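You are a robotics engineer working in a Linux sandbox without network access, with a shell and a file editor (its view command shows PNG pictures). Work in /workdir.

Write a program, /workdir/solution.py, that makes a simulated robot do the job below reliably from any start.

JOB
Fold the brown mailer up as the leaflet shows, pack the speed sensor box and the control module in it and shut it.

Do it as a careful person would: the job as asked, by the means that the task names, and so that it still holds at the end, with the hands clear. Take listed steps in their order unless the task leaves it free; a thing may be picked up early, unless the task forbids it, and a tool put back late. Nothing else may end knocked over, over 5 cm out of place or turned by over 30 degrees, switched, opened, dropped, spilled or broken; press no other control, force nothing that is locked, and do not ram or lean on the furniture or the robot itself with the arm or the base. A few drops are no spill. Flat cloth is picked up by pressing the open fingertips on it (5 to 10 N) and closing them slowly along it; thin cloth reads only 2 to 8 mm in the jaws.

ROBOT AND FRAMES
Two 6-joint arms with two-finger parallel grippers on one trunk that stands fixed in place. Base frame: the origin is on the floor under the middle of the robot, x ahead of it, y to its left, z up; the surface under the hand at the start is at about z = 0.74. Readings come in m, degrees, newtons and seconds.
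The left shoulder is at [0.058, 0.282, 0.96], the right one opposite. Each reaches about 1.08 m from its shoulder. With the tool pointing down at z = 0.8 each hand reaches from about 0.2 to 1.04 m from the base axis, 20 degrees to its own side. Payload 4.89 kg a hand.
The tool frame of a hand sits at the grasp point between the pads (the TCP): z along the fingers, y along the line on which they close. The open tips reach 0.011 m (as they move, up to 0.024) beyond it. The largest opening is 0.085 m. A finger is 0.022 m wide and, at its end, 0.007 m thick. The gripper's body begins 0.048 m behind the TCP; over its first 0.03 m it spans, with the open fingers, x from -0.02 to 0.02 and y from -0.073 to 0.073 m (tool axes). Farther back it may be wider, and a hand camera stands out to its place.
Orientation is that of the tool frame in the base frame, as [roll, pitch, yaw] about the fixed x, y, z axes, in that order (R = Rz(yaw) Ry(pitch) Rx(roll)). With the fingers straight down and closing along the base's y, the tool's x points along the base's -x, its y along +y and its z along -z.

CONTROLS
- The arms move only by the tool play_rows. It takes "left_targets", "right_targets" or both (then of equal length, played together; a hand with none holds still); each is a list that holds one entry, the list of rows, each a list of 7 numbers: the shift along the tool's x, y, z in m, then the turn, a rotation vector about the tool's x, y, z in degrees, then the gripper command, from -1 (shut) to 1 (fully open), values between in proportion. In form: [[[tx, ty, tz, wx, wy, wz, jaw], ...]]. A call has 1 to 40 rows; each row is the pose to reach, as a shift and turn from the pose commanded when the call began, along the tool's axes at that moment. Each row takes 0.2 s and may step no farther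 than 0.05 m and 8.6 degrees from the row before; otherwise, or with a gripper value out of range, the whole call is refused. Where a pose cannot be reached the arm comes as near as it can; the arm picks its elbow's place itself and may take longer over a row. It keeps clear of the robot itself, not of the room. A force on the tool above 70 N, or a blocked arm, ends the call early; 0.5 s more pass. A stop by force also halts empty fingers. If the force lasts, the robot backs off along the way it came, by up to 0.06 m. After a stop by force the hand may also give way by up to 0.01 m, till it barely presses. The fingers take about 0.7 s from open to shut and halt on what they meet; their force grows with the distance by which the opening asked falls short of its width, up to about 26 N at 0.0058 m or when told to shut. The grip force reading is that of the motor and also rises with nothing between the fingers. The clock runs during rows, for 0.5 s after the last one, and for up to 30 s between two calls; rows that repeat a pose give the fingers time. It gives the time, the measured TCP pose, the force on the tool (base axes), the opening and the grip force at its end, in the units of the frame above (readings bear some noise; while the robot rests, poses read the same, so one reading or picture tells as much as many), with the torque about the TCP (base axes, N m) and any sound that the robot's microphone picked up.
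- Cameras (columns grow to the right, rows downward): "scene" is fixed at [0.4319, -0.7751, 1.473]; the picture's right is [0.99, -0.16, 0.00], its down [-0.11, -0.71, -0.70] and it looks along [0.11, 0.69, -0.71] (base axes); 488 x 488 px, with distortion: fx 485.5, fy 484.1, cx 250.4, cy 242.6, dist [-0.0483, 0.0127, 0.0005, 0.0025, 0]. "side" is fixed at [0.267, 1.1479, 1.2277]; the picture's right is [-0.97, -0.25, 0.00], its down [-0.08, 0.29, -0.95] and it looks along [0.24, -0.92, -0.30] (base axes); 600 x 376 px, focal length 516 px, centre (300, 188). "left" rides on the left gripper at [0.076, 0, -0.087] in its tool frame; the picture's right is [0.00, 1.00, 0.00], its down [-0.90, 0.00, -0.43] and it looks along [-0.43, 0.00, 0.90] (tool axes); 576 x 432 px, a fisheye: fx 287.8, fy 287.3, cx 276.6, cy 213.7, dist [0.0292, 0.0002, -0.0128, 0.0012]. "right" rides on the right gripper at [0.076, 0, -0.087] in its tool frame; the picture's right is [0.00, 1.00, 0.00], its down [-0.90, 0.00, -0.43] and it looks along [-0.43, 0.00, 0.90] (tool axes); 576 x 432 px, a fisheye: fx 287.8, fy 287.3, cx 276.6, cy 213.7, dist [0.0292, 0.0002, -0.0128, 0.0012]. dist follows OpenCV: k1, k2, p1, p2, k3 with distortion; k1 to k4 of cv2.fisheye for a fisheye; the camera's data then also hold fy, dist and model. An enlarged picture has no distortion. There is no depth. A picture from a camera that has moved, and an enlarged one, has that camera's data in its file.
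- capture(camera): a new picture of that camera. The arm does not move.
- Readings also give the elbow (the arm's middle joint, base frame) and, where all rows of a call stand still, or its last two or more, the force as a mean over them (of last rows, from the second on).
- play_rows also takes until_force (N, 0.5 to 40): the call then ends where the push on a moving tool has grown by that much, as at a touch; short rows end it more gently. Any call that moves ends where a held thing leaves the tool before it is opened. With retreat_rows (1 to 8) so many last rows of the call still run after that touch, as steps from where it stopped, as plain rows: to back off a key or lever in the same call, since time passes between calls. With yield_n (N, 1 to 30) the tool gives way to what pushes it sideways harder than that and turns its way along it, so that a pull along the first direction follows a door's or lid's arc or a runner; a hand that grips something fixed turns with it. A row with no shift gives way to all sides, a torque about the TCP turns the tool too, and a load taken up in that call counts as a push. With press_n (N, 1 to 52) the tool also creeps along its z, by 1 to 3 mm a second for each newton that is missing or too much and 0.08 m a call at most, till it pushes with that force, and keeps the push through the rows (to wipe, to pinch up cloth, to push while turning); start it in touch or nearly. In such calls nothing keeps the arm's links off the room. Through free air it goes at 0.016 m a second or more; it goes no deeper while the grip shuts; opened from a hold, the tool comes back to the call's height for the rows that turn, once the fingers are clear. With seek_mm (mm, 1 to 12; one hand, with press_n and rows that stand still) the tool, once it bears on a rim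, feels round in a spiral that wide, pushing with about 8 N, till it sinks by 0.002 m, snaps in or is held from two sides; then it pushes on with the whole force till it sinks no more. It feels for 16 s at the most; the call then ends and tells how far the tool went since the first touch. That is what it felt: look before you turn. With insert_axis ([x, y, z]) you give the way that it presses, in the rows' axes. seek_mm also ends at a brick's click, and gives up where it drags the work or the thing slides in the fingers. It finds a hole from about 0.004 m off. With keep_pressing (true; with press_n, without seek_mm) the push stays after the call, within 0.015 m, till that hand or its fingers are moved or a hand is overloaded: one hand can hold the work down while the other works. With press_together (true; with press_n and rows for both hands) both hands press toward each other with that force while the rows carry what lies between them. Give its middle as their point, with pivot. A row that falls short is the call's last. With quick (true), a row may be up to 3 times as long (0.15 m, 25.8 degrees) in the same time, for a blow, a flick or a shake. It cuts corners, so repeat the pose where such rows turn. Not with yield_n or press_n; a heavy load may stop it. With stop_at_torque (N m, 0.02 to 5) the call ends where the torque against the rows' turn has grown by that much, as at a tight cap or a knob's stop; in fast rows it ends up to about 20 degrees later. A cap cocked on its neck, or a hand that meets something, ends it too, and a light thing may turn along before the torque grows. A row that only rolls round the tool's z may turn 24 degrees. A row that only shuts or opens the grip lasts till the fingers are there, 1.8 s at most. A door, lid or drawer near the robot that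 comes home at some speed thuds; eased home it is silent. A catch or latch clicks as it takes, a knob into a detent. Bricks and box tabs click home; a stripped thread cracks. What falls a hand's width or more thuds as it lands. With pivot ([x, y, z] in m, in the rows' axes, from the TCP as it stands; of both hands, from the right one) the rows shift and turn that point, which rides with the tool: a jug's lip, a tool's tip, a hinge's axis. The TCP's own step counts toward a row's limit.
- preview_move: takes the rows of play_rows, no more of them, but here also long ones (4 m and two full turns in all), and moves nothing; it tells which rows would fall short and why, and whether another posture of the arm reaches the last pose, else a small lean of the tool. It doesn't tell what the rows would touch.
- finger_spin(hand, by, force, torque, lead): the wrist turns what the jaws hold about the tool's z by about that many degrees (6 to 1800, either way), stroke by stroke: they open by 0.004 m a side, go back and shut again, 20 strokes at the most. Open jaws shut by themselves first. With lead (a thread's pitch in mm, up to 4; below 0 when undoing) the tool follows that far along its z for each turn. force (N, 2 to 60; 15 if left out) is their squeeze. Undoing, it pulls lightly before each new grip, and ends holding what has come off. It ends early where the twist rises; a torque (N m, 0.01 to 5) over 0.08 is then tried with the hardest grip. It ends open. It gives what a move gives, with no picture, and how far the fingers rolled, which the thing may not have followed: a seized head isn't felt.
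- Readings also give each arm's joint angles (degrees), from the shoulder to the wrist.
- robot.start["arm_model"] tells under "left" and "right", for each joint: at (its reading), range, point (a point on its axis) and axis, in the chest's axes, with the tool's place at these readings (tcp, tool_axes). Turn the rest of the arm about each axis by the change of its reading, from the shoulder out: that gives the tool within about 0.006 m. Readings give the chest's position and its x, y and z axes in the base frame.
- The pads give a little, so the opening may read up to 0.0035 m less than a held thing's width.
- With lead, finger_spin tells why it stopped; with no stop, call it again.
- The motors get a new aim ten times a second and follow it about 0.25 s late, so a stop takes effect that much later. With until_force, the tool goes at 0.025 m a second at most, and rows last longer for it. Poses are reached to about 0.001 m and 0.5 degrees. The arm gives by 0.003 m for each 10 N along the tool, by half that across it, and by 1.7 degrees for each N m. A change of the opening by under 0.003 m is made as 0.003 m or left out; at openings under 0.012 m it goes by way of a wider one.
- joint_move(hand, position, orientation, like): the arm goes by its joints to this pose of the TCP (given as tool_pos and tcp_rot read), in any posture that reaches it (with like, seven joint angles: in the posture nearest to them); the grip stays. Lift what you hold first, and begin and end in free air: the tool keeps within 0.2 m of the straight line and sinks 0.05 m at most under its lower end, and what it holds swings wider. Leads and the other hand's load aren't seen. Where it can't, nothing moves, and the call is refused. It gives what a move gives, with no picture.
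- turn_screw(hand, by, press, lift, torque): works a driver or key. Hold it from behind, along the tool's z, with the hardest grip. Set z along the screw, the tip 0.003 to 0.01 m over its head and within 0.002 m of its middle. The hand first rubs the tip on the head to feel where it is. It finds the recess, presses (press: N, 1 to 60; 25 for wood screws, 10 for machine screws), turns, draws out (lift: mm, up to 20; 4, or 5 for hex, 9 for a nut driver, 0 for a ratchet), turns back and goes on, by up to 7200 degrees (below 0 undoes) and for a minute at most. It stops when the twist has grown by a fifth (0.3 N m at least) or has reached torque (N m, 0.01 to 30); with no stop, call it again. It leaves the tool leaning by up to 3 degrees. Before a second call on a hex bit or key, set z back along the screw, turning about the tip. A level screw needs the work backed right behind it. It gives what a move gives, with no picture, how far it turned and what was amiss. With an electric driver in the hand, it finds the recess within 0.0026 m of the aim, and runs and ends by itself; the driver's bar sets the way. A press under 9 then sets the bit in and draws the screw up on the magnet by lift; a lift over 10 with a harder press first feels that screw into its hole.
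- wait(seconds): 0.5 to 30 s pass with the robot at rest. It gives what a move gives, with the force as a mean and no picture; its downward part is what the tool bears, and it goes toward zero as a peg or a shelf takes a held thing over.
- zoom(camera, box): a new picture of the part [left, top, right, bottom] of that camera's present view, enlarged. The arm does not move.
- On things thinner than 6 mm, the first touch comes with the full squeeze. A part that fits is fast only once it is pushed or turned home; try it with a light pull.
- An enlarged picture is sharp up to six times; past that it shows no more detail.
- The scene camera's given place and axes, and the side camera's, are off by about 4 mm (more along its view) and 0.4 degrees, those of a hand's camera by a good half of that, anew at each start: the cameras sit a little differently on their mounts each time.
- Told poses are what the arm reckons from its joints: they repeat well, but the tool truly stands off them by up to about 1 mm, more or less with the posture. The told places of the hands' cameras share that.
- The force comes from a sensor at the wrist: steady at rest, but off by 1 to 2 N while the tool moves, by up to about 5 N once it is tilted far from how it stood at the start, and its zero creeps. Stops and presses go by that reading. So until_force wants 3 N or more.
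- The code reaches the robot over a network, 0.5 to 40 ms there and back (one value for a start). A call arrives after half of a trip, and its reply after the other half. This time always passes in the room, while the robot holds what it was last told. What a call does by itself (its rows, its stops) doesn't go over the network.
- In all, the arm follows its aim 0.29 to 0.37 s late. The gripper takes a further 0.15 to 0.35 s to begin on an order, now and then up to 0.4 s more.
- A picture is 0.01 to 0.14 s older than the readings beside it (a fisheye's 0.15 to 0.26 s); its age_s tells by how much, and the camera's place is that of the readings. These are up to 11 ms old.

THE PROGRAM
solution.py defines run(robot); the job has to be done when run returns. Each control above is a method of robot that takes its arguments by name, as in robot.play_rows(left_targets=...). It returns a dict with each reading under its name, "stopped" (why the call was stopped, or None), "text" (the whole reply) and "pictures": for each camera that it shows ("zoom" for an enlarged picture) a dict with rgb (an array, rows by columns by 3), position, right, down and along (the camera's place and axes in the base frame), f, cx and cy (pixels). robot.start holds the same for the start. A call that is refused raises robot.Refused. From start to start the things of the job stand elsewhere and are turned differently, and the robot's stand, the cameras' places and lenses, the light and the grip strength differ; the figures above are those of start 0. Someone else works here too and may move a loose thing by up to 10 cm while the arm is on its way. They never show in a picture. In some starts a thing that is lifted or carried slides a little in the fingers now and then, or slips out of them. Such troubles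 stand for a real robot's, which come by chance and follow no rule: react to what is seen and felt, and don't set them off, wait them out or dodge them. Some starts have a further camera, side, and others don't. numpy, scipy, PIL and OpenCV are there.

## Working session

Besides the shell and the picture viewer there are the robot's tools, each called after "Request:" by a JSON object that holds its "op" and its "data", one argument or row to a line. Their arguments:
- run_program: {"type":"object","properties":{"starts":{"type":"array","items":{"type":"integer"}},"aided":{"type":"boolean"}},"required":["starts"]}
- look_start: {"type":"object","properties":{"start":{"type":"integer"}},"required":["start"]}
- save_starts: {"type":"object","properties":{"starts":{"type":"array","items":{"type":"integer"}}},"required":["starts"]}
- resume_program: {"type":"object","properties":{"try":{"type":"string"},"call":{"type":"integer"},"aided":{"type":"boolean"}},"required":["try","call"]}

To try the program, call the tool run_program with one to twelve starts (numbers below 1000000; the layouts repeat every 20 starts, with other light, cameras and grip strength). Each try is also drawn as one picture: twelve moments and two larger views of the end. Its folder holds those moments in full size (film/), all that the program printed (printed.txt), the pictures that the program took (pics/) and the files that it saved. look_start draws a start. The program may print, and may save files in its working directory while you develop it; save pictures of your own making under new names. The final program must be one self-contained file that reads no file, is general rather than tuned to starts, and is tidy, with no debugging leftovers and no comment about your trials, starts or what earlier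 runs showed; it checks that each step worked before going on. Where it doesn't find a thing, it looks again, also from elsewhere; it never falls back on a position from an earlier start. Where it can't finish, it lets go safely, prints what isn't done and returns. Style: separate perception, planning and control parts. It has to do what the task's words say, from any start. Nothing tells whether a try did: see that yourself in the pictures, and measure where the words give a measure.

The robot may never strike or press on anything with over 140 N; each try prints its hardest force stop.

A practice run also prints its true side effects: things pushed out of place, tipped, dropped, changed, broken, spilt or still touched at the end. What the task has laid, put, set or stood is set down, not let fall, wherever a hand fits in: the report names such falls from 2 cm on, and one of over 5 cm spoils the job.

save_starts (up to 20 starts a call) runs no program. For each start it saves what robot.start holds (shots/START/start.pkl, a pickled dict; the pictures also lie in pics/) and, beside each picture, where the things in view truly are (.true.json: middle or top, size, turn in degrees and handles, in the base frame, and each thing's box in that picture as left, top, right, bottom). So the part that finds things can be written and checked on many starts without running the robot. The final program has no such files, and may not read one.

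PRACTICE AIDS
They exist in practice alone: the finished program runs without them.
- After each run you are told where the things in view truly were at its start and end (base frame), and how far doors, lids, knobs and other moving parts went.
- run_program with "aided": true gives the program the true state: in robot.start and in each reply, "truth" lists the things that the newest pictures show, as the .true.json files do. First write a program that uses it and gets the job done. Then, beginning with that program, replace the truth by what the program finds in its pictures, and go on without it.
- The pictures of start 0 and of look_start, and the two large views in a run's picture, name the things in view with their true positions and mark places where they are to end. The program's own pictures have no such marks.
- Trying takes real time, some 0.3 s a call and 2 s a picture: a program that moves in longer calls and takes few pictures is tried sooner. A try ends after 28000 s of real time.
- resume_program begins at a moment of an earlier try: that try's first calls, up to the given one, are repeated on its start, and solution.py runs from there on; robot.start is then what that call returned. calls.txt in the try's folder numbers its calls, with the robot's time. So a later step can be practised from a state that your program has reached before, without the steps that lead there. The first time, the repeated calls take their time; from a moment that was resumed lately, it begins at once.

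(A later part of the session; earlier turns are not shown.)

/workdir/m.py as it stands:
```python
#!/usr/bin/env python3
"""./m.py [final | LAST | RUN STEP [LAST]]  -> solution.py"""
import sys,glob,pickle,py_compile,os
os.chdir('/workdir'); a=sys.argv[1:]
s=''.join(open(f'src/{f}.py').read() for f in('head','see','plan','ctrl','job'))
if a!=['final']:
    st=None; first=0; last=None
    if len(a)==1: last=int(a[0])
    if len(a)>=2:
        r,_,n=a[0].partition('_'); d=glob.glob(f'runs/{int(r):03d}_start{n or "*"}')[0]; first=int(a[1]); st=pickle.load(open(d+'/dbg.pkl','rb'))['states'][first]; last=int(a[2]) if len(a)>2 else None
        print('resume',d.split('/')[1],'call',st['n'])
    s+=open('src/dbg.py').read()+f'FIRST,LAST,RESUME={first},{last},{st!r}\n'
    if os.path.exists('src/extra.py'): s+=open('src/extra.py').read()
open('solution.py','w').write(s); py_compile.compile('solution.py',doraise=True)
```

```bash
cd /workdir && cat src/job.py
```

```text
# ======================================================================================
# The job
# ======================================================================================

SURVEYS = (((500, 220, 28), (500, 220, 0)), ((560, 400, 20), (600, 140, -10)))
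OVER_FOLD = 160
SQUARE_WING = 93


class Unfinished(Exception):
    """A step failed for good."""


def expect(condition, complaint):
    if not condition:
        raise Trouble(complaint)


class Job:
    def __init__(self, robot):
        self.arms = Arms(robot)
        self.height = TABLE_HEIGHT
        self.edge = self.station = self.mailer = None
        self.places, self.views, self.unsettled, self.packed = {}, [], {}, []
        self.doubt = self.retries = 0

    def agenda(self):
        """(what, how, arguments) in the leaflet's order."""
        return [
            ('find the mailer and the things to pack', self.survey),
            ("lay the blank straight at the table's edge", self.place_blank),
            ('measure the cameras against the blank', self.calibrate),
            ('raise the tuck flap off the table', self.pry, 'tuck', 'right'),
            *((f'raise the {side} inner wall off the table', self.pry, 'inner', side) for side in ('right', 'left')),
            ('raise the lid off the table', self.lift_lid),
            ('fold the front wall up', self.fold_front),
            ('fold the back wall up', self.fold_back),
            *((f'fold the {side} ears in', self.fold_ears, side) for side in ('right', 'left')),
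            *((f'roll the {side} side wall and lock its tab', self.lock_side, side) for side in HANDS),
            ('bend the lid back', self.bend_lid_back),
            *((f'pack the {item.name}', self.pack, item) for item in ITEMS),
            ('fold the wings and the tuck flap', self.fold_lid_flaps),
            ('set the wings square', self.square_wings),
            ('shut the lid', self.shut),
        ]

    # ---- Hands and eyes

    def hand(self, name, frame=None):
        """A hand in the mailer's frame, or in a frame where the mailer is to be."""
        return Hand(self.arms, name, frame or self.mailer.frame, name == 'left')

    def free_hand(self, name):
        """A hand in the table's frame."""
        return Hand(self.arms, name, Frame(UP * self.height, 0), False)

    def stand(self, pose):
        """The hands go to a pose at the station and to its mirror image."""
        self.arms.fly({name: self.hand(name, self.station).to_base(pose) for name in HANDS}, self.height + CRUISE)

    def views_from(self, pose):
        self.stand(pose)
        return [self.arms.view(name) for name in HANDS]

    def look(self, expected=None):
        """Both hands stand back and the model is fitted afresh, with the creases that were worked on."""
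        self.views = self.views_from(watch_pose())
        guess = Mailer(self.mailer.frame, {**self.mailer.angles, **(expected or {})})
        mailer = recognise_mailer(guess, self.views, self.unsettled)
        self.doubt = misfit(mailer, self.views)
        expect(self.doubt < 0.1, 'the mailer does not look as it should')
        self.mailer, self.unsettled = mailer, {}
        return mailer.angles

    def confirm(self, hand):
        """Before hand touches the mailer, the other hand checks that it still lies where it did."""
        expect(misfit(self.mailer, [self.arms.view(OTHER[hand.name])]) < self.doubt + 0.04, 'the mailer has been moved')

    def hold(self, name, pose, force):
        hand = self.hand(name)
        hand.fly(shifted(pose, dz=50))
        self.confirm(hand)
        hand.press(pose, force)
        return hand

    def pinch_front(self, name, station):
        """Takes the front wall and slides the mailer to station, where the other hand looks how it came to lie."""
        hand, pose = self.hand(name), pinch_on_front(48 if self.packed else 32)
        hand.fly(backed(pose, 70))
        self.confirm(hand)
        hand.move(pose, step=12)
        expect(1 < hand.close() < 6, 'the front wall is not between the fingers')
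        self.station = station
        self.unsettled = {'front': (60, 100), 'back': (35, 100)}
        self.mailer = Mailer(self.mailer.frame, {**self.mailer.angles, 'front': 90})
        if not lies_at(self.mailer.frame, station, 2):
            hand = self.hand(name, station)
            hand.move(opened(pose, 0), step=10, turn=3, carrying=True)
            self.mailer = Mailer(station, self.mailer.angles)
            self.hand(OTHER[name], station).fly(watch_pose())
        views = [self.arms.view(OTHER[name])]
        self.mailer = fit_folds(self.mailer, views, {'back': self.unsettled['back']})
        expect(misfit(self.mailer, views) < self.doubt + 0.04, 'the mailer did not follow the fingers')
        return hand

    def hold_tray(self, name):
        return self.pinch_front(name, station_for_tray(self.edge, self.height))

    @staticmethod
    def let_go(hand):
        hand.release(44)
        hand.move(backed(hand.aim, 80), step=20)

    def bring(self, station, slack):
        """If the mailer lies off station, it is slid there by its front wall."""
        if not lies_at(self.mailer.frame, station, slack):
            self.let_go(self.pinch_front('left', station))
            self.look()

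    def retreat(self):
        """Each hand that is near the table lets go and draws back along its fingers."""
        for name in HANDS:
            hand = self.free_hand(name)
            if hand.actual.at[2] < 220:
                if hand.actual.gap > 1:
                    hand.release(min(WIDE_OPEN, hand.actual.gap + 12))
                try:
                    hand.move(backed(hand.aim, 20), step=5)
                    hand.move(backed(hand.aim, 60), step=20)
                except Trouble:
                    hand.move(shifted(hand.aim, 0.1 * (500 - hand.aim.at[0]), dz=60), step=10)

    # ---- Finding things and making room

    def survey(self):
        views = []
        for poses in SURVEYS:
            for pose in poses:
                self.arms.fly({name: self.free_hand(name).to_base(survey_pose(name, *pose)) for name in HANDS},
                              self.height + CRUISE)
                views += [self.arms.view(name) for name in HANDS]
            self.edge = self.edge or find_table_edge(views, self.height)
            if self.edge is None:
                continue
            self.station = self.station or station_at_edge(self.edge, self.height)
            middle = vec(self.edge + 180, 0, self.height)
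            for item in ITEMS:
                if item not in self.packed:
                    self.places[item] = find_item_on_table(item, views, self.edge, self.height)
            if self.mailer is None:
                blank = fit_mailer(search_mailer(Mailer(Frame(middle, 0), {}), views, 260, np.arange(0, 360, 4)), views)
                self.mailer = blank if misfit(blank, views) < 0.1 else None
            if self.mailer and all(self.places.values()):
                self.views = views
                return
        raise Trouble('not everything is in sight')

    def place_blank(self, slack=1):
        for _ in range(10):
            route = blank_route(self.mailer.frame, self.station, self.edge)
            in_the_way = [item for item in ITEMS if is_in_the_way(self.places[item].origin, route)]
            if in_the_way:
                self.park(in_the_way[0], route)
            elif lies_at(self.mailer.frame, self.station, slack):
                return
            else:
                self.drag(route)
        raise Trouble('the blank does not come to its place')

    def drag(self, route):
        paths, end = drag_paths(route, self.edge)
        self.stand(watch_pose())
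        for name in HANDS:
            hand = self.free_hand(name)
            hand.fly(shifted(paths[name][0], dz=50))
            if name == HANDS[0]:
                self.confirm(hand)
            depth = hand.press(paths[name][0], 10)
            paths[name] = [hand.to_base(shifted(pose, dz=-depth)) for pose in paths[name]]
        self.arms.move(paths, step=15)
        self.arms.move({name: [shifted(path[-1], dz=height) for height in (4, 8, 12, 40)] for name, path in paths.items()})
        self.mailer = Mailer(end, self.mailer.angles)
        self.look()

    def calibrate(self):
        views = [view for pose in (*calibration_poses(), watch_pose()) for view in self.views_from(pose)]
        self.mailer = fit_mailer(self.mailer, views, mounts=self.arms.mounts)
        expect(misfit(self.mailer, views) < 0.02, 'the pictures of the blank disagree')

    # ---- The items

    def pick(self, item):
        """Takes an item from the table, after a close look, and lifts it just clear."""
        for _ in range(4):
            if self.places[item] is None:
                self.survey()
            place = self.places[item]
            hand = self.free_hand('left' if place.origin[1] > 0 else 'right')
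            easy = -135 * SIDE[hand.name]
            grip = over_item(place.origin - UP * self.height, easy + wrapped(place.yaw - easy, 180), item.width)
            if np.linalg.norm((hand.aim.at - grip.at)[:2]) < 15 and hand.aim.at[2] < 160:
                break
            hand.fly(opened(shifted(grip, dz=110), WIDE_OPEN))
            self.places[item] = find_item(item, [self.arms.view(hand.name)], place.origin, 120)
        else:
            raise Trouble(f'the {item.name} does not keep its place')
        grip = opened(grip, item.width + 26)
        hand.move(shifted(grip, dz=35))
        expect(not hand.move(grip, step=5, until_force=8), f'the fingers met something beside the {item.name}')
        expect(abs(hand.close(item.width - 5) - item.width) < 3.5, f'the {item.name} is not in the fingers')
        hand.move(shifted(hand.aim, dz=12), step=6, carrying=True)
        return hand

    def park(self, item, route):
        spots = [spot for spot in parking_places(self.places[item].origin, route, self.edge)
                 if is_bare_table(self.views, vec(*spot[:2], self.height), 55)]
        spot = (spots or parking_places(self.places[item].origin, route, self.edge))[0]
        hand = self.pick(item)
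        hand.move(hand.aim._replace(at=vec(*spot[:2], hand.aim.at[2])), step=20, carrying=True)
        self.set_down(hand, item)

    def set_down(self, hand, item):
        hand.move(shifted(hand.aim, dz=-12), step=4, until_force=5)
        spot = vec(*hand.to_base(hand.aim).at[:2], self.height + item.height)
        hand.release(item.width + 26)
        hand.move(opened(shifted(hand.aim, dz=110), WIDE_OPEN))
        self.places[item] = find_item(item, [self.arms.view(hand.name)], spot, 120)
        expect(self.places[item], f'the {item.name} is not where it was set down')
        hand.move(shifted(hand.aim, dz=CRUISE - hand.aim.at[2]))

    def pack(self, item):
        self.bring(station_for_tray(self.edge, self.height), 8)
        top = CARD + sum(other.height for other in self.packed) + item.height
        hand = self.hand(self.pick(item).name)
        inside, above, beside = packing_poses(item, top)
        try:
            self.put_in(hand, item, inside, above, beside)
        except Slipped:
            print(f'The {item.name} slipped from the fingers.')
            hand.move(shifted(hand.aim, dz=40), step=10)
        hand.fly(opened(shifted(above, dz=55), WIDE_OPEN), 0 if abs(hand.aim.at[0]) < 20 else CRUISE)
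        found = find_item(item, [self.arms.view(hand.name)], self.mailer.frame.to_base(UP * top), 45)
        expect(found, f'the {item.name} is not in the mailer')
        self.packed.append(item)
        self.look()

    def put_in(self, hand, item, inside, above, beside):
        """Carries the item low to the mailer and over its side. If it can't go in, it is set down beside it."""
        low = shifted(beside, dz=hand.aim.at[2] - beside.at[2])
        hand.move(low, step=25, carrying=True)
        try:
            self.confirm(hand)
        except Trouble:
            self.set_down(hand, item)
            raise
        hand.move(beside, above, step=25, carrying=True)
        hand.move(inside, step=5, until_force=10, carrying=True)
        if hand.actual.at[2] > inside.at[2] + 12:
            hand.move(above, beside, low, step=20, carrying=True)
            self.set_down(hand, item)
            raise Trouble(f'the {item.name} does not go in')
        hand.release(item.width + 5)
        hand.move(opened(above, item.width + 5), step=20)

    # ---- Folding

    def pry(self, flap, side):
        name = flap if flap == 'tuck' else f'{side} inner'
        if self.mailer.angles.get(name, 0) > 14:
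            return
        self.place_blank(slack=2.5)
        holder = self.hold(OTHER[side], HOLD_ON_LID if flap == 'tuck' else HOLD_ON_FAR_WALL, 30)
        hand, out = self.hand(side), crease({}, FLAPS[flap][0])[1]
        first, squeeze = max(self.mailer.angles.get(name, 0), 0), min(7.5 + 1.5 * self.retries, 11)
        beside = on_flap_edge(flap, 0, -8)
        aside = shifted(beside, 120, -60, 80) if flap == 'tuck' else shifted(beside, dz=80)
        hand.fly(aside, 90)
        hand.move(shifted(beside, dz=30))
        hand.move(shifted(beside, dz=3.5), step=9)
        hand.move(shifted(beside, dz=-2.3), step=0.8)
        table = hand.actual.at[2] - beside.at[2]
        hand.move(*(shifted(on_flap_edge(flap, 0, depth), dz=table - 2.3) for depth in (-8, 6)), step=1.5)
        found = hand.actual.at - on_flap_edge(flap, first, 0).at
        self.unsettled = {name: (0, 60)}
        hand.move(*(shifted(on_flap_edge(flap, angle, squeeze), *(found - UP * np.interp(angle - first, [0, 5], [2.5, 0])))
                    for angle in steps(first, 60 if flap == 'tuck' else 65, 5)))
        hand.move(*(shifted(hand.aim, *(out + 0.3 * UP) * distance) for distance in (5, 10, 20, 30)), aside)
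        holder.lift_off()
        expect(self.look({name: 25})[name] > 14, 'the flap stayed down')

    def lift_lid(self):
        if self.mailer.angles.get('back', 0) > 35:
            return
        self.place_blank(slack=2.5)
        holder, hand = self.hold('left', HOLD_FOR_LIFT, 34), self.hand('right')
        path = lid_lift_path(108)
        first = path[0][1]
        hand.fly(shifted(first, du=25, dz=25))
        hand.move(shifted(first, du=22, dz=3), shifted(first, du=18), step=5)
        self.unsettled = {'back': (0, 90), 'lid': (-10, 50), 'tuck': (10, 70)}
        hand.move(*(pose for _, pose in path), step=15)
        hand.move(*(pose for angle, pose in path[::-1] if angle >= 45))
        hand.move(shifted(hand.aim, 90, 20, 10))
        holder.lift_off()
        expect(self.look({'back': 50, 'lid': 3, 'tuck': 31})['back'] > 35, 'the lid stayed down')

    @staticmethod
    def over_fold(hand, name, pose_at):
        """From 140 degrees on, pushes until the wall, felt by the fingertips, is bent far enough to rest upright."""
        told = 140
        for _ in range(6):
            lacking = OVER_FOLD - wall_angle_at(name, opened(hand.actual, 0))
            if lacking < 1.5 or told >= 185:
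                break
            further = min(told + min(15, 1.1 * lacking), 185)
            hand.move(*map(pose_at, steps(told, further, 1.5)[1:]))
            told = further
        hand.move(*map(pose_at, steps(told, 108, 5)))
        return lacking < 8

    def fold_front(self):
        first = self.mailer.angles.get('front', 0) - 15
        if first < 0:
            self.place_blank(slack=2)
        elif first > 50:
            self.bring(self.station, 3)
        holder, hand, first = self.hold('left', HOLD_ON_BASE, 42), self.hand('right'), max(first, 0)
        hand.fly(shifted(on_front(first), dv=-10, dz=30))
        hand.move(shifted(on_front(first), dv=-8), on_front(first), step=5)
        self.unsettled = {'front': (0, 120), 'left front ear': (-60, 10), 'right front ear': (-60, 10)}
        hand.move(*map(on_front, steps(first, 140, 4)))
        bent = self.over_fold(hand, 'front', on_front)
        hand.move(*map(on_front, steps(108, 75, 5)))
        hand.move(shifted(hand.aim, dv=-10, dz=60))
        holder.lift_off()
        angles = self.look({'front': 85, 'left front ear': -30, 'right front ear': -30})
        expect(bent and angles['front'] > 65, 'the front wall does not stay up')

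    def fold_back(self):
        self.bring(station_for_back(self.edge, self.height), 2)
        holder, hand = self.hold('left', HOLD_ON_SIDE_FLAP, 44), self.hand('right')
        first = min(self.mailer.angles['back'] - 8, 75)
        hand.fly(shifted(on_back(first), 220, 30, 20))
        hand.move(shifted(on_back(first), 60, 40, 10), on_back(first))
        self.unsettled = {'back': (40, 120), 'front': (60, 100), 'left back ear': (-60, 10), 'right back ear': (-60, 10)}
        hand.move(*map(on_back, np.r_[steps(first, 88, 4), steps(90, 108, 2), steps(112, 140, 4)]))
        bent = self.over_fold(hand, 'back', on_back)
        hand.move(shifted(hand.aim, dv=70, dz=10))
        holder.lift_off()
        angles = self.look({'back': 88, 'lid': 0, 'left back ear': -27, 'right back ear': -27})
        expect(bent and angles['back'] > 68, 'the back wall does not stay up')

    def fold_ears(self, side):
        holder, hand = self.hold_tray(OTHER[side]), self.hand(side)
        names = [f'{side} back ear', f'{side} front ear']
        self.unsettled.update({name: (-40, 100) for name in names})
        for wall, last, entry in (('back', 165, (70, 20, 35)), ('front', 160, (0, -10, 40))):
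            path = ear_path(wall, last)
            hand.fly(shifted(path[0][1], *entry), 190)
            hand.move(path[0][1], step=15)
            expect(not hand.move(*(pose for _, pose in path), until_force=9), 'an ear jams')
            hand.move(*(pose for angle, pose in path[::-1] if angle > 62))
            hand.move(backed(hand.aim, 70))
        self.let_go(holder)
        angles = self.look({'back': 78, 'front': 86, **dict.fromkeys(names, 82)})
        expect(min(angles[name] for name in names) > 55, 'an ear still stands out')

    def stand_back_wall(self, hand):
        first = self.mailer.angles['back'] - 15
        hand.fly(shifted(behind_lid(first), du=150))
        hand.move(*map(behind_lid, steps(first, 98, 5)))
        hand.move(behind_lid(78), shifted(behind_lid(78), du=150))

    def lock_side(self, side):
        if self.mailer.angles.get(f'{side} outer', 0) > 82:
            return
        holder, hand = self.hold_tray(OTHER[side]), self.hand(side)
        if self.mailer.angles['back'] < 84:
            self.stand_back_wall(hand)
        path, clicks = side_path(), self.arms.clicks
        hand.fly(shifted(path[0], du=20, dz=40), 170)
        hand.move(shifted(path[0], du=15, dz=6), step=15)
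        hand.move(path[0], step=5)
        self.unsettled.update({f'{side} outer': (0, 95), f'{side} top': (0, 100), f'{side} inner': (10, 110)})
        hand.move(*path, step=15)
        hand.move(on_ridge(28, 15, 82), on_ridge(38, 13, 70), step=8, turn=5)
        hand.move(on_ridge(38, 13, 54), step=3)
        hand.close()
        for height in range(48, 35, -2):
            hand.move(on_ridge(38, 0, height), step=2)
            if hand.force[2] > (45 if self.arms.clicks > clicks else 54):
                break
        hand.move(on_ridge(38, 0, 62), step=4)
        hand.release(30)
        hand.move(backed(hand.aim, 90))
        self.let_go(holder)
        locked = {name: angle for name, angle in TRAY.items() if name.startswith(side)}
        expect(self.look({'back': 88, 'front': 90, **locked})[f'{side} outer'] > 82, 'the side wall sprang open')

    def bend_lid_back(self):
        holder, hand = self.hold_tray('left'), self.hand('right')
        first = self.mailer.angles['back'] - 90 + self.mailer.angles['lid'] + 10
        hand.fly(shifted(before_lid(first), du=110, dz=20))
        self.unsettled = {'lid': (-70, 20)}
        hand.move(*map(before_lid, steps(first, -86, 6)))
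        hand.move(*map(before_lid, steps(-80, -25, 8)))
        hand.move(shifted(hand.aim, du=110, dz=20))
        self.let_go(holder)
        expect(self.look({**TRAY, 'lid': -41})['lid'] < -25, 'the lid is still over the box')

    def fold_lid_flaps(self):
        self.bring(station_for_tray(self.edge, self.height), 8)
        lid = self.mailer.angles['lid']
        left, right, path = self.hand('left'), self.hand('right'), wing_path(lid)
        left.fly(backed(across_lid(lid, 44), 100))
        self.confirm(left)
        right.fly(backed(path[0][1], 70))
        left.move(across_lid(lid, 44), step=15)
        expect(1 < left.close() < 12, 'the lid is not between the fingers')
        self.unsettled = {'lid': (-70, 0), 'tuck': (20, 100), 'left wing': (0, 130), 'right wing': (0, 130)}
        self.squeeze_wing(right, lid, path)
        left.release(44)
        left.move(backed(left.aim, 85), backed(path[0][1], 60))
        self.squeeze_wing(left, lid, path)
        self.leave_wing(right, path)
        right.fly(backed(on_tuck(lid, 5), 40), 220)
        right.move(*(on_tuck(lid, angle) for angle in np.r_[steps(5, 122, 7), steps(115, 40, 10)]))
        right.move(shifted(right.aim, du=100, dz=30))
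        self.leave_wing(left, path)
        angles = self.look({'tuck': 59, 'left wing': 103, 'right wing': 103})
        expect(min(angles['left wing'], angles['right wing']) > 88 and angles['tuck'] > 45, 'a flap of the lid sprang back')

    @staticmethod
    def squeeze_wing(hand, lid, path):
        hand.move(path[0][1], step=20)
        hand.move(*(pose for _, pose in path))
        hand.move(across_lid(lid, 6, 1.5), across_lid(lid, 0, 1.5), step=4)

    @staticmethod
    def leave_wing(hand, path):
        hand.release(path[-1][1].gap)
        hand.move(*(pose for angle, pose in path[::-1] if angle > 70))
        hand.move(backed(hand.aim, 80))

    def square_wings(self):
        """Both hands ease the over-folded wings outward at once, so that their pushes cancel."""
        lid, hands = self.mailer.angles['lid'], [self.hand(name) for name in HANDS]
        first = inside_wing(lid, 120)
        self.arms.fly({hand.name: hand.to_base(backed(first, 60)) for hand in hands}, self.height + CRUISE)
        self.unsettled = {'lid': (-70, 0), 'left wing': (60, 120), 'right wing': (60, 120)}
        for path, step in (([first], 15), ([inside_wing(lid, SQUARE_WING)] * 2, 3), ([first, backed(first, 60)], 15)):
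            self.arms.move({hand.name: list(map(hand.to_base, path)) for hand in hands}, step=step)
        angles = self.look({'left wing': 94, 'right wing': 94})
        expect(min(angles['left wing'], angles['right wing']) > 78, 'a wing stands out')

    def shut(self):
        self.bring(station_for_tray(self.edge, self.height), 8)
        holder, hand = self.hold('left', hold_on_side_wall(), 30), self.hand('right')
        path = shut_path(self.mailer.angles['lid'] - 17)
        hand.fly(shifted(path[0], dz=70))
        hand.move(path[0], step=20)
        self.unsettled = {'lid': (-40, 95), 'tuck': (40, 110)}
        hand.move(*path[1:16])
        expect(holder.force[2] > 12, 'the mailer slid from under the fingers')
        hand.move(*path[16:], step=12, turn=4)
        hand.move(shifted(path[-1], dz=-4), step=2)
        hand.move(shifted(path[-1], dz=70), step=10)
        holder.lift_off()
        angles = self.look({'lid': 91, 'tuck': 88})
        expect(angles['lid'] > 85 and angles['tuck'] > 78, 'the lid is not shut')

    # ---- The whole

    def attempt(self, what, how, *arguments):
        """Does a step; after trouble the hands draw back, look again and try it anew."""
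        for self.retries in range(6):
            try:
                if self.retries:
                    self.retreat()
                    if self.mailer:
                        self.look()
                return how(*arguments)
            except Trouble as trouble:
                print(f'Trouble while trying to {what}: {trouble}.')
        raise Unfinished

    def run(self):
        remaining = self.agenda()
        try:
            while remaining:
                self.attempt(*remaining[0])
                remaining.pop(0)
            print('The mailer is folded, packed and shut.')
        except Unfinished:
            try:
                self.retreat()
            except Trouble as trouble:
                print(f'The hands could not draw back fully: {trouble}.')
            print('Not done: ' + '; '.join(what for what, *_ in remaining) + '.')


def run(robot):
    Job(robot).run()
```

```bash
cd /workdir && ./m.py 52_14 16 && tail -12 solution.py | cut -c1-300 && cat src/dbg.py
```

```text
resume 052_start14 call 360
        spy.n=st['n']; j.edge=st['edge']; j.height=st['height']; j.station=Frame(*st['station']) if 'station' in st else station_at_edge(j.edge,j.height); j.doubt=st.get('doubt',.005); j.mailer=Mailer(Frame(*st['mailer'][:2]),st['mailer'][2])
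        by={i.name:i for i in ITEMS}; j.places={by[n]:p and Frame(*p) for n,p in st['places'].items()}; j.packed=[by[n] for n in st['packed']]
        for h in HANDS: j.arms.mounts[h][:]=st['mounts'][h]; j.arms.aims[h]=Pose(np.array(st['aims'][h][0]),np.array(st['aims'][h][1]),st['aims'][h][2])
    j.run()
FIRST,LAST,RESUME=16,None,{'station': ([445.0, 0.0, 740.0], -90.0), 'doubt': 0.000153984350617975, 'k': 16, 'n': 360, 'edge': 261.0, 'height': 740.0, 'mailer': ([447.08938392369555, 0.5776267963393737, 740.0], -89.76374344141165, {'tuck': 34.27377250847568, 'right inner': 90.0, 'left inner': 90.0, '

_sw=Job.square_wings
def _sq(self):
    global SQUARE_WING
    for SQUARE_WING in (96,91,84):
        _sw(self)
Job.square_wings=_sq


# ---- dev only
import pickle, time
np.set_printoptions(precision=1,suppress=True,linewidth=200)
TRUTH={}; LOG=[]; NAMES={'tuck flap':'tuck','left wall top':'left top','right wall top':'right top','left lid wing':'left wing','right lid wing':'right wing'}
_print=print; _LOGF=open('log.txt','w')
def print(*a):
    t=' '.join(map(str,a)); _LOGF.write(t+'\n'); _LOGF.flush()
    if not t.startswith(' ') and not t[0].isdigit(): _print(t[:200])
def short(n): return n.replace('left ','L').replace('right ','R').replace('front ear','fe').replace('back ear','be')
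class Spy:
    def __init__(s,robot): s.r=robot; s.start=robot.start; s.Refused=robot.Refused; s.n=0; s.t=0; s.maxf=0; s.trail=[]
    def __getattr__(s,k):
        def call(**a):
            r=getattr(s.r,k)(**a); s.n+=1
            for t in r.get('truth') or []:
                n=t['name'].replace('brown mailer ',''); n=NAMES.get(n,n); TRUTH[n[:-5] if n.endswith(' wall') else n]=dict(t,n=s.n)
            if k=='play_rows':
                extra=[l for l in r['text'].split('\n') if not l.startswith(('t: ','left','right','chest','stops so far'))]
                if extra: print(f'   [{s.n}] NOTE',' '.join(extra)[:160])
                s.t=r['t']; s.maxf=max(s.maxf,*(np.linalg.norm(r[h+'_wrist_force']) for h in HANDS))
                s.trail.append((s.n,r['t'],{h:(r[h+'_tool_pos'],r[h+'_tcp_rot'],r[h+'_gripper_width'],r[h+'_wrist_force']) for h in HANDS}))
            return r
        return call
def true_frame(n0):
    P=[];Q=[]
    for k,q in(('brown mailer',(0,0)),('left outer',(-88,0)),('right outer',(88,0)),('back',(0,51.5)),('front',(0,-51.5))):
        if k in TRUTH and TRUTH[k]['n']>n0: P.append(TRUTH[k].get('pivot',TRUTH[k]['centre'])[:2]); Q.append(q)
    if len(P)<2: return None
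    P=1000*np.array(P)@[1,1j]; Q=np.array(Q)@[1,1j]; r=((P-P.mean())*np.conj(Q-Q.mean())).sum(); r/=abs(r); o=P.mean()-r*Q.mean()
    return Frame([o.real,o.imag,740],np.degrees(np.angle(r)))
class DJob(Job):
    def report(s,tag,names=(),mis=True):
        spy=s.arms.robot; f=s.mailer.frame; t=true_frame(spy.n-2); o=f'  [{spy.n}] {tag} at {s.station.from_base(f.origin)[:2]} {wrapped(f.yaw-s.station.yaw):.1f} '+(f'mis {misfit(s.mailer,s.views):.3f}' if mis else '')
        if t: o+=f' err {t.from_base(f.origin)[:2]} {wrapped(f.yaw-t.yaw):.1f}'
        for n in PANELS:
            tr=TRUTH.get(n,{}); fresh=tr.get('n',-9)>spy.n-2; a=s.mailer.angles.get(n,0)
            if n in names or (fresh and abs(tr.get('now',a)-a)>(8 if n[-3:] in('top','ner','ear','ing') else 5)): o+=f" {short(n)}={a:.0f}"+(f"/{tr['now']:.0f}" if fresh else '')+('' if n in names else '!')
        print(o)
    def look(s,expected=None):
        names=list(s.unsettled); pre=dict(mailer=(s.mailer.frame.origin,s.mailer.frame.yaw,dict(s.mailer.angles)),expected=expected,unsettled=dict(s.unsettled),mounts={h:m.copy() for h,m in s.arms.mounts.items()})
        try: return super().look(expected)
        finally:
            s.report('look',names); LOG.append(dict(pre,n=s.arms.robot.n,truth=dict(TRUTH),poses={h:tuple(s.arms.sensed(h)) for h in HANDS}))
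    def confirm(s,hand):
        v=s.arms.view(OTHER[hand.name]); m=misfit(s.mailer,[v])
        if m>s.doubt+.012: print(f'  [{s.arms.robot.n}] confirm {m:.3f}')
        expect(m<s.doubt+0.04,'the mailer has been moved')
    def pinch_front(s,name,station):
        h=super().pinch_front(name,station); s.report('pinch',['back'],False); return h
    def survey(s):
        super().survey(); s.report(f'edge {s.edge}')
    def calibrate(s):
        super().calibrate(); s.views=[s.arms.view(h) for h in HANDS]; s.report('cal '+' '.join(str(m*[1,1,1,10,10,10]) for m in s.arms.mounts.values()))
    def agenda(s):
        return super().agenda()[FIRST:LAST]
    def attempt(s,what,how,*a):
        spy=s.arms.robot; spy.maxf=0; k=[x[0] for x in Job.agenda(s)].index(what)
        st=dict(station=s.station and (s.station.origin.tolist(),float(s.station.yaw)),doubt=float(s.doubt),k=k,n=spy.n,edge=s.edge,height=s.height,mailer=s.mailer and (s.mailer.frame.origin.tolist(),float(s.mailer.frame.yaw),{a:float(b) for a,b in s.mailer.angles.items()}),
                places={i.name:p and (p.origin.tolist(),float(p.yaw)) for i,p in s.places.items()},packed=[i.name for i in s.packed],mounts={h:m.tolist() for h,m in s.arms.mounts.items()},
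                aims={h:(p.at.tolist(),p.axes.tolist(),float(p.gap)) for h,p in s.arms.aims.items()})
        STATES[k]=st
        try: return super().attempt(what,how,*a)
        finally:
            print(f'{k} {what[:22]} t={spy.t:.0f} F={spy.maxf:.0f}'); pickle.dump(dict(states=STATES,log=LOG,trail=spy.trail),open('dbg.pkl','wb'))
STATES={}
def run(robot):
    spy=Spy(robot); j=DJob(spy); st=RESUME
    if st:
        spy.n=st['n']; j.edge=st['edge']; j.height=st['height']; j.station=Frame(*st['station']) if 'station' in st else station_at_edge(j.edge,j.height); j.doubt=st.get('doubt',.005); j.mailer=Mailer(Frame(*st['mailer'][:2]),st['mailer'][2])
        by={i.name:i for i in ITEMS}; j.places={by[n]:p and Frame(*p) for n,p in st['places'].items()}; j.packed=[by[n] for n in st['packed']]
        for h in HANDS: j.arms.mounts[h][:]=st['mounts'][h]; j.arms.aims[h]=Pose(np.array(st['aims'][h][0]),np.array(st['aims'][h][1]),st['aims'][h][2])
    j.run()
```

```bash
cd /workdir && cat src/head.py src/plan.py
```

```text
"""Fold the brown mailer, pack the speed sensor box and the control module in it, and shut it.

Lengths are in mm and angles in degrees. The mailer's own frame has its origin on the table under
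the middle of the base panel, u toward its right side wall, v toward the lid and z up.
A pose is (TCP, tool axes, opening of the fingers).

Parts: geometry, perception, planning, control, and the job that ties them together.
"""
from collections import namedtuple

import cv2
import numpy as np
from scipy.spatial.transform import Rotation

# ======================================================================================
# Geometry
# ======================================================================================

HANDS = ('left', 'right')
SIDE = {'left': -1, 'right': 1}
OTHER = {'left': 'right', 'right': 'left'}
TABLE_HEIGHT = 740.0
CARD = 3.0
WIDE_OPEN = 85.0

Pose = namedtuple('Pose', 'at axes gap')


def vec(*values):
    return np.array(values, float)


UP = vec(0, 0, 1)


def cos(degrees):
    return np.cos(np.radians(degrees))


def sin(degrees):
    return np.sin(np.radians(degrees))


def wrapped(degrees, period=360):
    return (degrees + period / 2) % period - period / 2


def rotation(*degrees):
    """The matrix of a rotation vector."""
    return cv2.Rodrigues(np.radians(vec(*degrees)))[0]


def steps(start, end, size):
    return np.linspace(start, end, int(abs(end - start) / size) + 2)


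class Frame:
    """A level frame on the table."""

    def __init__(self, origin, yaw):
        self.origin, self.yaw = np.array(origin, float), wrapped(yaw)
        self.axes = rotation(0, 0, yaw)

    def to_base(self, points):
        return np.asarray(points) @ self.axes.T + self.origin

    def from_base(self, points):
        return (np.asarray(points) - self.origin) @ self.axes


def panel_table():
    """The die-cut blank, flat. For each panel: parent, a point on its crease, outward direction, outline."""
    def both_halves(half):
        return half + [(-u, v) for u, v in reversed(half)]

    corner = [(52.5 + 20 * cos(a), 245 + 20 * sin(a)) for a in range(0, 91, 30)]
    notch = [(11 * cos(a), -111 + 11 * sin(a)) for a in range(0, 90, 30)]
    ear = [(85, 54.5), (128, 54.5), (132, 58), (132, 93), (107, 108), (85, 109.5)]
    wing = [(77, 115), (88, 117.5), (98, 124), (108, 133), (118, 144), (128, 157), (128, 187), (77, 205)]
    table = {
        'base': (None, (0, 0), (0, 1), both_halves([(88, -51.5), (88, 51.5)])),
        'front': ('base', (0, -51.5), (0, -1), both_halves([(85, -51.5), (85, -111)] + notch)),
        'back': ('base', (0, 51.5), (0, 1), both_halves([(85, 51.5), (85, 111.3)])),
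        'lid': ('back', (0, 111.3), (0, 1), both_halves([(77, 111.3), (77, 211.3)])),
        'tuck': ('lid', (0, 211.3), (0, 1), both_halves([(72.5, 211.3)] + corner)),
    }
    for side, s in SIDE.items():
        for name, parent, point, outline in (
                ('outer', 'base', (88, 0), [(88, -52.7), (148.3, -52.7), (148.3, 52.7), (88, 52.7)]),
                ('top', f'{side} outer', (148.3, 0), [(148.3, -49), (155, -49), (155, 49), (148.3, 49)]),
                ('inner', f'{side} top', (155, 0), [(155, -49), (213, -45.7), (213, 45.7), (155, 49)]),
                ('front ear', 'front', (85, -51.5), [(u, -v) for u, v in ear]),
                ('back ear', 'back', (85, 51.5), ear),
                ('wing', 'lid', (77, 111.3), wing)):
            table[f'{side} {name}'] = parent, (s * point[0], point[1]), (s, 0), [(s * u, v) for u, v in outline]
    return table


PANELS = panel_table()
TRAY = {name: 90 for name in PANELS if name not in ('base', 'lid', 'tuck', 'left wing', 'right wing')}


def fold(angles):
    """For each panel, the turn and the shift that take its flat points (mid-card) to where they are."""
    placed = {'base': (np.eye(3), UP * CARD / 2)}
    for name, (parent, point, out, _) in PANELS.items():
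        if parent:
            turn, shift = placed[parent]
            angle, pivot = angles.get(name, 0.0), vec(*point, 0)
            own = rotation(out[1] * angle, -out[0] * angle, 0)
            placed[name] = turn @ own, shift + turn @ (pivot - own @ pivot)
    return placed


def crease(angles, name):
    """A panel's point on its crease, its outward direction and the normal of its inner face."""
    turn, shift = fold(angles)[name]
    _, point, out, _ = PANELS[name]
    return shift + turn @ vec(*point, 0), turn @ vec(*out, 0), turn[:, 2]


def tip_reach(gap):
    """How far the fingertips lie beyond the TCP at this opening."""
    return np.sqrt(57.1 ** 2 - (gap / 2 - 5) ** 2) - 32.9


def tip_points(gap, fingers=(-1, 1)):
    """The outline of the fingers' rounded ends, in the tool frame."""
    end, points = tip_reach(gap), []
    for finger in fingers:
        for s in (-1, 1):
            for a in range(0, 91, 15):
                x, z = 6.5 + 4.5 * cos(a), end - 4.5 + 4.5 * sin(a)
                points += [(s * x, finger * (gap / 2 + depth), z) for depth in (0, 7)]
            points += [(s * 7, finger * (gap / 2 + 11), end - 6), (s * 7, finger * (gap / 2 + 12.5), end - 10)]
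    return np.array(points)


# An item's top is drawn as patches (x0, y0, x1, y1, colour as a share of the table's red, green and blue).
Item = namedtuple('Item', 'name length width height patches')
WHITE, BLUE, PRINT, DARK, GREY = (1.5, 1.4, 1.3), (.5, .7, 1.2), (.95, .9, .85), (.5, .47, .44), (1.2, 1.12, 1.05)
ITEMS = (
    Item('speed sensor box', 100, 46, 18, (
        (-50, -23, 50, 23, WHITE), (-50, 11, 50, 21.5, BLUE), (-50, -21.5, 50, -19.5, BLUE), (-33, -2, 33, 9, PRINT))),
    Item('control module', 89, 50, 18, (
        (-44.5, -25, 29, 25, DARK), (-29, -14, 13, 14, WHITE), (29, -13, 44.5, 13, GREY))),
)


# ======================================================================================
# Planning
# Poses in the mailer's frame are those of the right hand; the left hand works their mirror image.
# ======================================================================================

CAMERA_IN_TOOL = vec(76, 0, -87)
BLANK_MIDDLE = vec(0, 20, 0)
ROBOT_FRONT = 195
TABLE_DEPTH = 380
DRAG_GAIN = 1.25
GRIP_DEPTH = 12


def attitude(lean_u, lean_v, camera):
    """Axes of a hand that points down, its body leaning by these degrees and its camera toward this azimuth."""
    return rotation(-lean_v, lean_u, 0) @ rotation(0, 0, camera) @ np.diag([1., -1, -1])


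def shifted(pose, du=0, dv=0, dz=0):
    return pose._replace(at=pose.at + vec(du, dv, dz))


def backed(pose, distance):
    return pose._replace(at=pose.at - pose.axes[:, 2] * distance)


def opened(pose, gap):
    return pose._replace(gap=gap)


def mirrored(pose):
    flip = vec(-1, 1, 1)
    return Pose(pose.at * flip, flip[:, None] * pose.axes * vec(1, -1, 1), pose.gap)


def tips_of(pose, fingers=(-1, 1)):
    return tip_points(pose.gap, fingers) @ pose.axes.T + pose.at


def touching(axes, gap, point, normal, fingers=(-1, 1)):
    """The pose at which the fingertips press along normal on a face, at point."""
    tips = tip_points(gap, fingers) @ axes.T
    lead = tips @ normal
    weight = np.exp(lead - lead.max())
    middle = weight @ tips / weight.sum()
    return Pose(point - middle - normal * (lead.max() - middle @ normal), axes, gap)


def on_panel(angles, name, radius, u, axes, gap=0, fingers=(-1, 1)):
    """The fingertips on a panel's outer face, this far from its crease."""
    point, out, normal = crease(angles, name)
    return touching(axes, gap, point + radius * out - normal * CARD / 2 + vec(u, 0, 0), normal, fingers)


def raised_to(pose, lowest):
    return shifted(pose, dz=max(0, lowest - tips_of(pose)[:, 2].min()))


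def between(keys, counts):
    keys = np.array(keys, float)
    return [keys[0]] + [a + (b - a) * k / n for a, b, n in zip(keys, keys[1:], counts) for k in range(1, n + 1)]


# ---- Looking

def looking(axes, target, distance):
    """The pose whose camera has target in the free part of its picture."""
    return Pose(target - axes @ (distance * vec(-sin(8), 0, cos(8)) + CAMERA_IN_TOOL), axes, WIDE_OPEN)


def watch_pose():
    return looking(attitude(40, 8, -90), vec(0, 45, 30), 420)


def calibration_poses():
    return [looking(attitude(*angles), vec(20, 45, 0), distance) for angles, distance in (
        ((48, 0, 180), 350), ((25, 0, 0), 360), ((36, -8, 55), 380))]


def survey_pose(hand, x, y, tilt):
    """In the frame of the table: the camera above (x, y), tilted toward the robot."""
    axes = attitude(tilt, 0, 180)
    return Pose(vec(x, -SIDE[hand] * y, 370) - axes @ CAMERA_IN_TOOL, axes, WIDE_OPEN)


# ---- Where the mailer is worked on

def station_at_edge(edge, height):
    """The lid points away from the robot and the front wall hangs over the table's edge."""
    return Frame(vec(edge + 85, 0, height), -90)


def station_for_back(edge, height):
    """Turned so that the right hand reaches behind the lid and the left arm keeps clear of its shoulder."""
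    return Frame(vec(edge + 85, 0, height), -108)


def station_for_tray(edge, height):
    """Far enough from the shoulders for hands that lean outward."""
    return Frame(vec(max(edge + 75, 445), 0, height), -90)


def lies_at(frame, station, slack=1):
    u, v, _ = station.from_base(frame.origin) / slack
    return abs(u) < 20 and abs(v) < 5 and abs(wrapped(frame.yaw - station.yaw)) < 2.5 * slack


def blank_route(frame, goal, edge):
    """Frames along which the flat blank is turned and slid to goal, clear of the robot and the table's back."""
    start, end = frame.to_base(BLANK_MIDDLE), goal.to_base(BLANK_MIDDLE)
    turn = wrapped(goal.yaw - frame.yaw)
    rim = rim_points(Mailer(Frame(vec(0, 0, 0), 0), {}))[:, 0] - BLANK_MIDDLE
    route = [Frame(start, frame.yaw)]
    for share in np.linspace(0, 1, int(abs(turn) / 6) + 2):
        turned = Frame(start + (end - start) * share, frame.yaw + turn * share)
        reach = rim @ turned.axes[0]
        turned.origin[0] = max(min(turned.origin[0], edge + TABLE_DEPTH - reach.max()), ROBOT_FRONT - reach.min())
        route.append(turned)
    return route


def drag_paths(route, edge):
    """One stroke along the route, with a hand on each side of the blank's middle, and the frame that it ends at.

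    The hands go a little farther than the blank is to, since the card creeps under them.
    """
    turns = DRAG_GAIN * (np.unwrap([frame.yaw for frame in route], period=360) - route[0].yaw)
    places = [route[0].origin + DRAG_GAIN * (frame.origin - route[0].origin) for frame in route]
    for count in range(len(route), 1, -1):
        bearings = 90 - turns[count - 1] / 2 + turns[:count]
        points = {hand: np.array([place[:2] - SIDE[hand] * 100 * vec(cos(bearing), sin(bearing))
                                  for place, bearing in zip(places, bearings)]) for hand in HANDS}
        if abs(turns[count - 1]) <= 104 and min(own[:, 0].min() for own in points.values()) > edge + 20:
            break
    axes = {hand: attitude(0, -SIDE[hand] * 22, -SIDE[hand] * 90) for hand in HANDS}
    paths = {hand: [pressing(*point, axes[hand]) for point in points[hand]] for hand in HANDS}
    return paths, Frame(route[count - 1].to_base(-BLANK_MIDDLE), route[count - 1].yaw)


def is_in_the_way(place, route):
    return abs(place[1]) < 325 or min(np.linalg.norm((frame.origin - place)[:2]) for frame in route) < 320


def parking_places(place, route, edge):
    side = np.sign(place[1])
    y = side * max(385, max(side * frame.origin[1] for frame in route) + 335)
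    return [vec(edge + x, y + side * dy, place[2]) for dy in (0, 60) for x in (140, 220, 90, 290)]


# ---- Holding the mailer

def pressing(u, v, axes, gap=0):
    return touching(axes, gap, vec(u, v, CARD), -UP)


HOLD_ON_LID = pressing(0, 135, attitude(15, -25, -90))
HOLD_ON_FAR_WALL = pressing(-105, 30, attitude(38, 0, -90))
HOLD_FOR_LIFT = pressing(0, -20, attitude(25, -25, -45))
HOLD_ON_BASE = pressing(45, 28, attitude(30, -14, -90))
HOLD_ON_SIDE_FLAP = pressing(144, -18, attitude(45, 0, 180), 45)


def pinch_on_front(tip_height):
    axes = attitude(25, 0, 0)
    return Pose(vec(28, -51.5, tip_height) - axes[:, 2] * tip_reach(0), axes, 62)


def hold_on_side_wall():
    axes = attitude(22, 0, 0)
    return Pose(vec(89.5, 0, 63.3) - axes @ vec(-1.5, 0, tip_reach(62)), axes, 62)


# ---- Raising the flaps that lie flat on the table

FLAPS = {'tuck': ('tuck', 53.7, 0, 180), 'inner': ('right top', 64.7, 32, -90)}


def on_flap_edge(flap, angle, squeeze):
    """Shut, upright fingers whose back bears on a flap's free edge, so that friction lifts it to this angle."""
    name, length, along, camera = FLAPS[flap]
    point, out, normal = crease({name: angle}, name)
    level = crease({}, name)[1]
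    corner = point + along * abs(level[[1, 0, 2]]) + (length - squeeze) * out - normal * CARD / 2
    return Pose(corner + 7 * level + UP * tip_reach(0), attitude(0, 0, camera), 0)


def lid_lift_path(last):
    """The fingers go under the tuck flap from the side and raise lid and back wall by it."""
    shaft = np.vstack([tip_points(0) - UP * depth for depth in range(0, 28, 2)])
    path = []
    for angle in np.r_[steps(0, 10, 2), steps(13, last, 3)]:
        axes = attitude(42, np.interp(angle, [30, 100], [0, 20]), 180)
        point, out, normal = crease({'back': angle, 'lid': min(angle * 0.75, 10), 'tuck': 28}, 'tuck')
        radius, u = np.interp(angle, [0, 2, 10, last], [40, 40, 8, 28]), np.interp(angle, [0, 6], [66, 62])
        at = point + radius * out + vec(u, 0, 0) - axes[:, 2] * tip_reach(0)
        under = shaft @ axes.T + at
        at = at - normal * (((under[under[:, 0] < 72.5] - point) @ normal).max() + CARD / 2)
        path.append((angle, raised_to(Pose(at, axes, 0), 1)))
    return path


# ---- Front and back wall

def on_front(angle):
    """Shut fingers that hold the front wall at this angle: by its edge while it is low, then by its face."""
    axes = attitude(0, -np.interp(angle, [20, 60], [15, 25]), 90)
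    point, out, normal = crease({'front': angle}, 'front')
    if axes[:, 2] @ normal >= 0:
        return on_panel({'front': angle}, 'front', np.interp(angle, [70, 110, 125, 175], [49, 54, 54, 44]), 45, axes)
    rim = point + vec(45, 0, 0) - normal * CARD / 2 + np.interp(angle, [20, 45], [57.5, 59.5]) * out
    return Pose(rim - axes @ vec(11 * np.sign(axes[:, 0] @ normal), 0, tip_reach(0) - 11), axes, 0)


def on_back(angle):
    """Shut fingers behind the back wall: high up on the lid at first, then on the wall itself."""
    axes = attitude(np.interp(angle, [65, 120], [30, 5]), np.interp(angle, [65, 120], [46, 25]), -90)
    return on_panel({'back': angle}, 'back', np.interp(angle, [88, 108, 125, 175], [120, 54, 54, 44]), -35, axes)


def behind_lid(angle):
    return on_panel({'back': angle}, 'back', 130, 50, attitude(30, 30, -90))


def wall_angle_at(name, pose):
    """The angle of a wall that the fingertips bear on at this pose."""
    tips, angles = tips_of(pose), np.arange(100, 185, 0.5)
    lead = [((tips - point) @ normal).max() + CARD / 2 for point, _, normal in (crease({name: a}, name) for a in angles)]
    return angles[np.abs(lead).argmin()]


# ---- Ears and side walls

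def ear_path(wall, last):
    """Shut fingers sweep an ear inward, well past the angle at which it is to rest.

    The back wall isn't held, and if it tips forward its ear jams on the card below. So that ear is pushed
    low and far out, by fingers that rise as they go, while the hand winds its way round the lid's wing.
    """
    keys = {  # ear, lean along u and v, the camera's azimuth, radius and height of the touch
        'back': [(-15, 44, 20, -166, 37, 7), (15, 42, 4, -150, 37, 8), (45, 37, -16, -175, 37, 15),
                 (75, 39, -27, -178, 36, 20), (110, 35, -32, -122, 33, 15), (160, 28, -30, -105, 33, 15)],
        'front': [(100, 6, -14, -90, 33, 32), (150, 6, -6, -90, 33, 32)]}
    name, (angles, *columns), path = f'right {wall} ear', np.transpose(keys[wall]), []
    for angle in steps(-62 if wall == 'back' else -55, last, 7):
        *leans, radius, height = (np.interp(angle, angles, column) for column in columns)
        pose = on_panel({wall: 90, name: angle}, name, radius, 0, attitude(*leans))
        path.append((angle, shifted(pose, dz=height - tips_of(pose)[:, 2].min())))
    return path


def side_path():
    """The inner finger raises the side and rolls the inner wall down over the ears; the outer one backs the wall."""
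    keys = [  # outer wall, wall top, inner wall, radius of the touch, lean along u and v, opening, outer finger's slack
        (0, 0, 15, 44, 40, 0, 0, 0), (2, 6, 34, 44, 40, 0, 0, 0), (20, 8, 44, 42, 40, 0, 0, 0),
        (55, 8, 44, 42, 32, -5, 0, 0), (90, 9, 46, 42, 22, -9, 44, 0), (90, 12, 70, 36, 20, -12, 50, 6),
        (90, 12, 100, 34, 20, -14, 44, 1), (90, 12, 135, 32, 10, -15, 30, 0), (90, 28, 133, 32, 0, -18, 18, 0)]
    path = []
    for outer, top, inner, radius, lean_u, lean_v, gap, slack in between(keys, (2, 4, 6, 6, 4, 5, 5, 4)):
        angles = {'right outer': outer, 'right top': top, 'right inner': inner}
        axes = attitude(lean_u, lean_v, -90)
        point, out, normal = crease(angles, 'right inner')
        finger = 1 if axes[0, 1] < 0 else -1
        if axes[:, 2] @ normal < 0 and outer < 45:
            pose = Pose(point - normal * CARD / 2 + 60 * out - axes @ vec(0, finger * 12.5, tip_reach(0) - 16), axes, gap)
        else:
            for _ in range(6):
                pose = on_panel(angles, 'right inner', radius, 0, axes, gap, (finger,))
                if inner >= 70:
                    gap += 89.5 + slack - tips_of(pose, (-finger,))[:, 0].min()
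        path.append(raised_to(pose, 2))
    return path


def on_ridge(lean, gap, height):
    """The fingers straddle the double wall; the edge of the leaning palm is over its ridge at this height."""
    axes = attitude(0, -lean, -90)
    return Pose(vec(84.6, -22, height) - axes @ vec(15, 0, -48), axes, gap)


# ---- The lid

def before_lid(angle):
    """Shut fingers on the inner face of the lid."""
    point, out, normal = crease({**TRAY, 'lid': angle}, 'lid')
    axes = attitude(28, np.interp(angle, [-70, -5], [0, -36]), -90)
    return touching(axes, 0, point + 68 * out + normal * CARD / 2 + vec(50, 0, 0), -normal)


def across_lid(lid, gap, offset=0):
    """The fingers point in from the side, within the lid's plane, and close across it."""
    point, out, normal = crease({**TRAY, 'lid': lid}, 'lid')
    along = -cos(38) * vec(1, 0, 0) - sin(38) * out
    at = point + 60 * out + vec(54, 0, 0) + normal * offset - along * tip_reach(0)
    return Pose(at, np.column_stack([np.cross(normal, along), normal, along]), gap)


def wing_path(lid):
    """The front finger sweeps a wing round; the other one comes to lie behind the lid."""
    axes = across_lid(lid, 0).axes
    hinge, rise, inward = crease({**TRAY, 'lid': lid}, 'lid')
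    path = []
    for angle in steps(-20, 150, 8):
        point, out, normal = crease({**TRAY, 'lid': lid, 'right wing': angle}, 'right wing')
        contact = point + 60 * rise + np.interp(angle, [60, 150], [36, 30]) * out - normal * CARD / 2
        gap = 44
        for _ in range(5):
            pose = touching(axes, gap, contact, normal, (1,))
            if angle > 95:
                gap += (pose.at - hinge) @ inward - gap / 2 + CARD / 2 + np.interp(angle, [95, 130], [5, 0])
        path.append((angle, pose))
    return path


def inside_wing(lid, angle):
    """The side of the shut fingers bears on a wing's inner face, at its free edge."""
    point, out, normal = crease({**TRAY, 'lid': lid, 'right wing': angle}, 'right wing')
    edge = point + 61 * crease({**TRAY, 'lid': lid}, 'lid')[1] + 51 * out + normal * CARD / 2
    axes = attitude(16, -18, 0)
    return Pose(edge - axes @ vec(11, 0, tip_reach(0) - 17), axes, 0)


def on_tuck(lid, angle):
    axes = attitude(30, np.interp(lid + angle, [0, 90], [30, 0]), -90)
    return on_panel({**TRAY, 'lid': lid, 'tuck': angle}, 'tuck', 38, 30, axes)


def shut_path(first):
    """The back finger brings the lid down; the front one presses the tuck flap in until it is behind the front wall."""
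    keys = [  # lid, tuck flap, the back finger's distance from the flap, lean, opening
        (first, 60, 8, 28, 80), (0, 60, 14, 25, 80), (30, 60, 20, 22, 80), (40, 62, 22, 14, 56), (46, 88, 27, -8, 0),
        (53, 114, 31, -24, 0), (67, 107, 29, -22, 34), (73, 102, 26, -15, 45), (92, 90, 18, -5, 50)]
    path = []
    for lid, tuck, back, lean, gap in between(keys, (7, 5, 3, 4, 4, 4, 2, 5)):
        angles, axes = {**TRAY, 'lid': lid, 'tuck': tuck}, attitude(15, lean, 0)
        behind = 1 if axes[1, 1] > 0 else -1
        corner, _, inward = crease(angles, 'tuck')
        for _ in range(12):
            pose = on_panel(angles, 'lid', 100 - back, 20, axes, gap, (behind,))
            if 40 < lid <= 67:
                gap = np.clip(gap + ((tips_of(pose, (-behind,)) - corner) @ inward).max() + CARD / 2, 0, 76)
        path.append(pose)
    return path


# ---- The items

def over_item(top, camera, width):
    """Upright fingers across an item whose top has its middle at top."""
    return Pose(top + UP * (tip_reach(width) - GRIP_DEPTH), attitude(0, 0, camera), width)


def packing_poses(item, top):
    """The hand with an item: in the mailer, as deep as the knuckles allow; above it; and out beside it."""
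    inside = opened(over_item(vec(0, -5, max(top + 2, 21 + GRIP_DEPTH)), 0, item.width), item.width - 5)
    above = opened(over_item(vec(0, -5, 72 + item.height), 0, item.width), item.width - 5)
    return inside, above, shifted(above, du=190)
```

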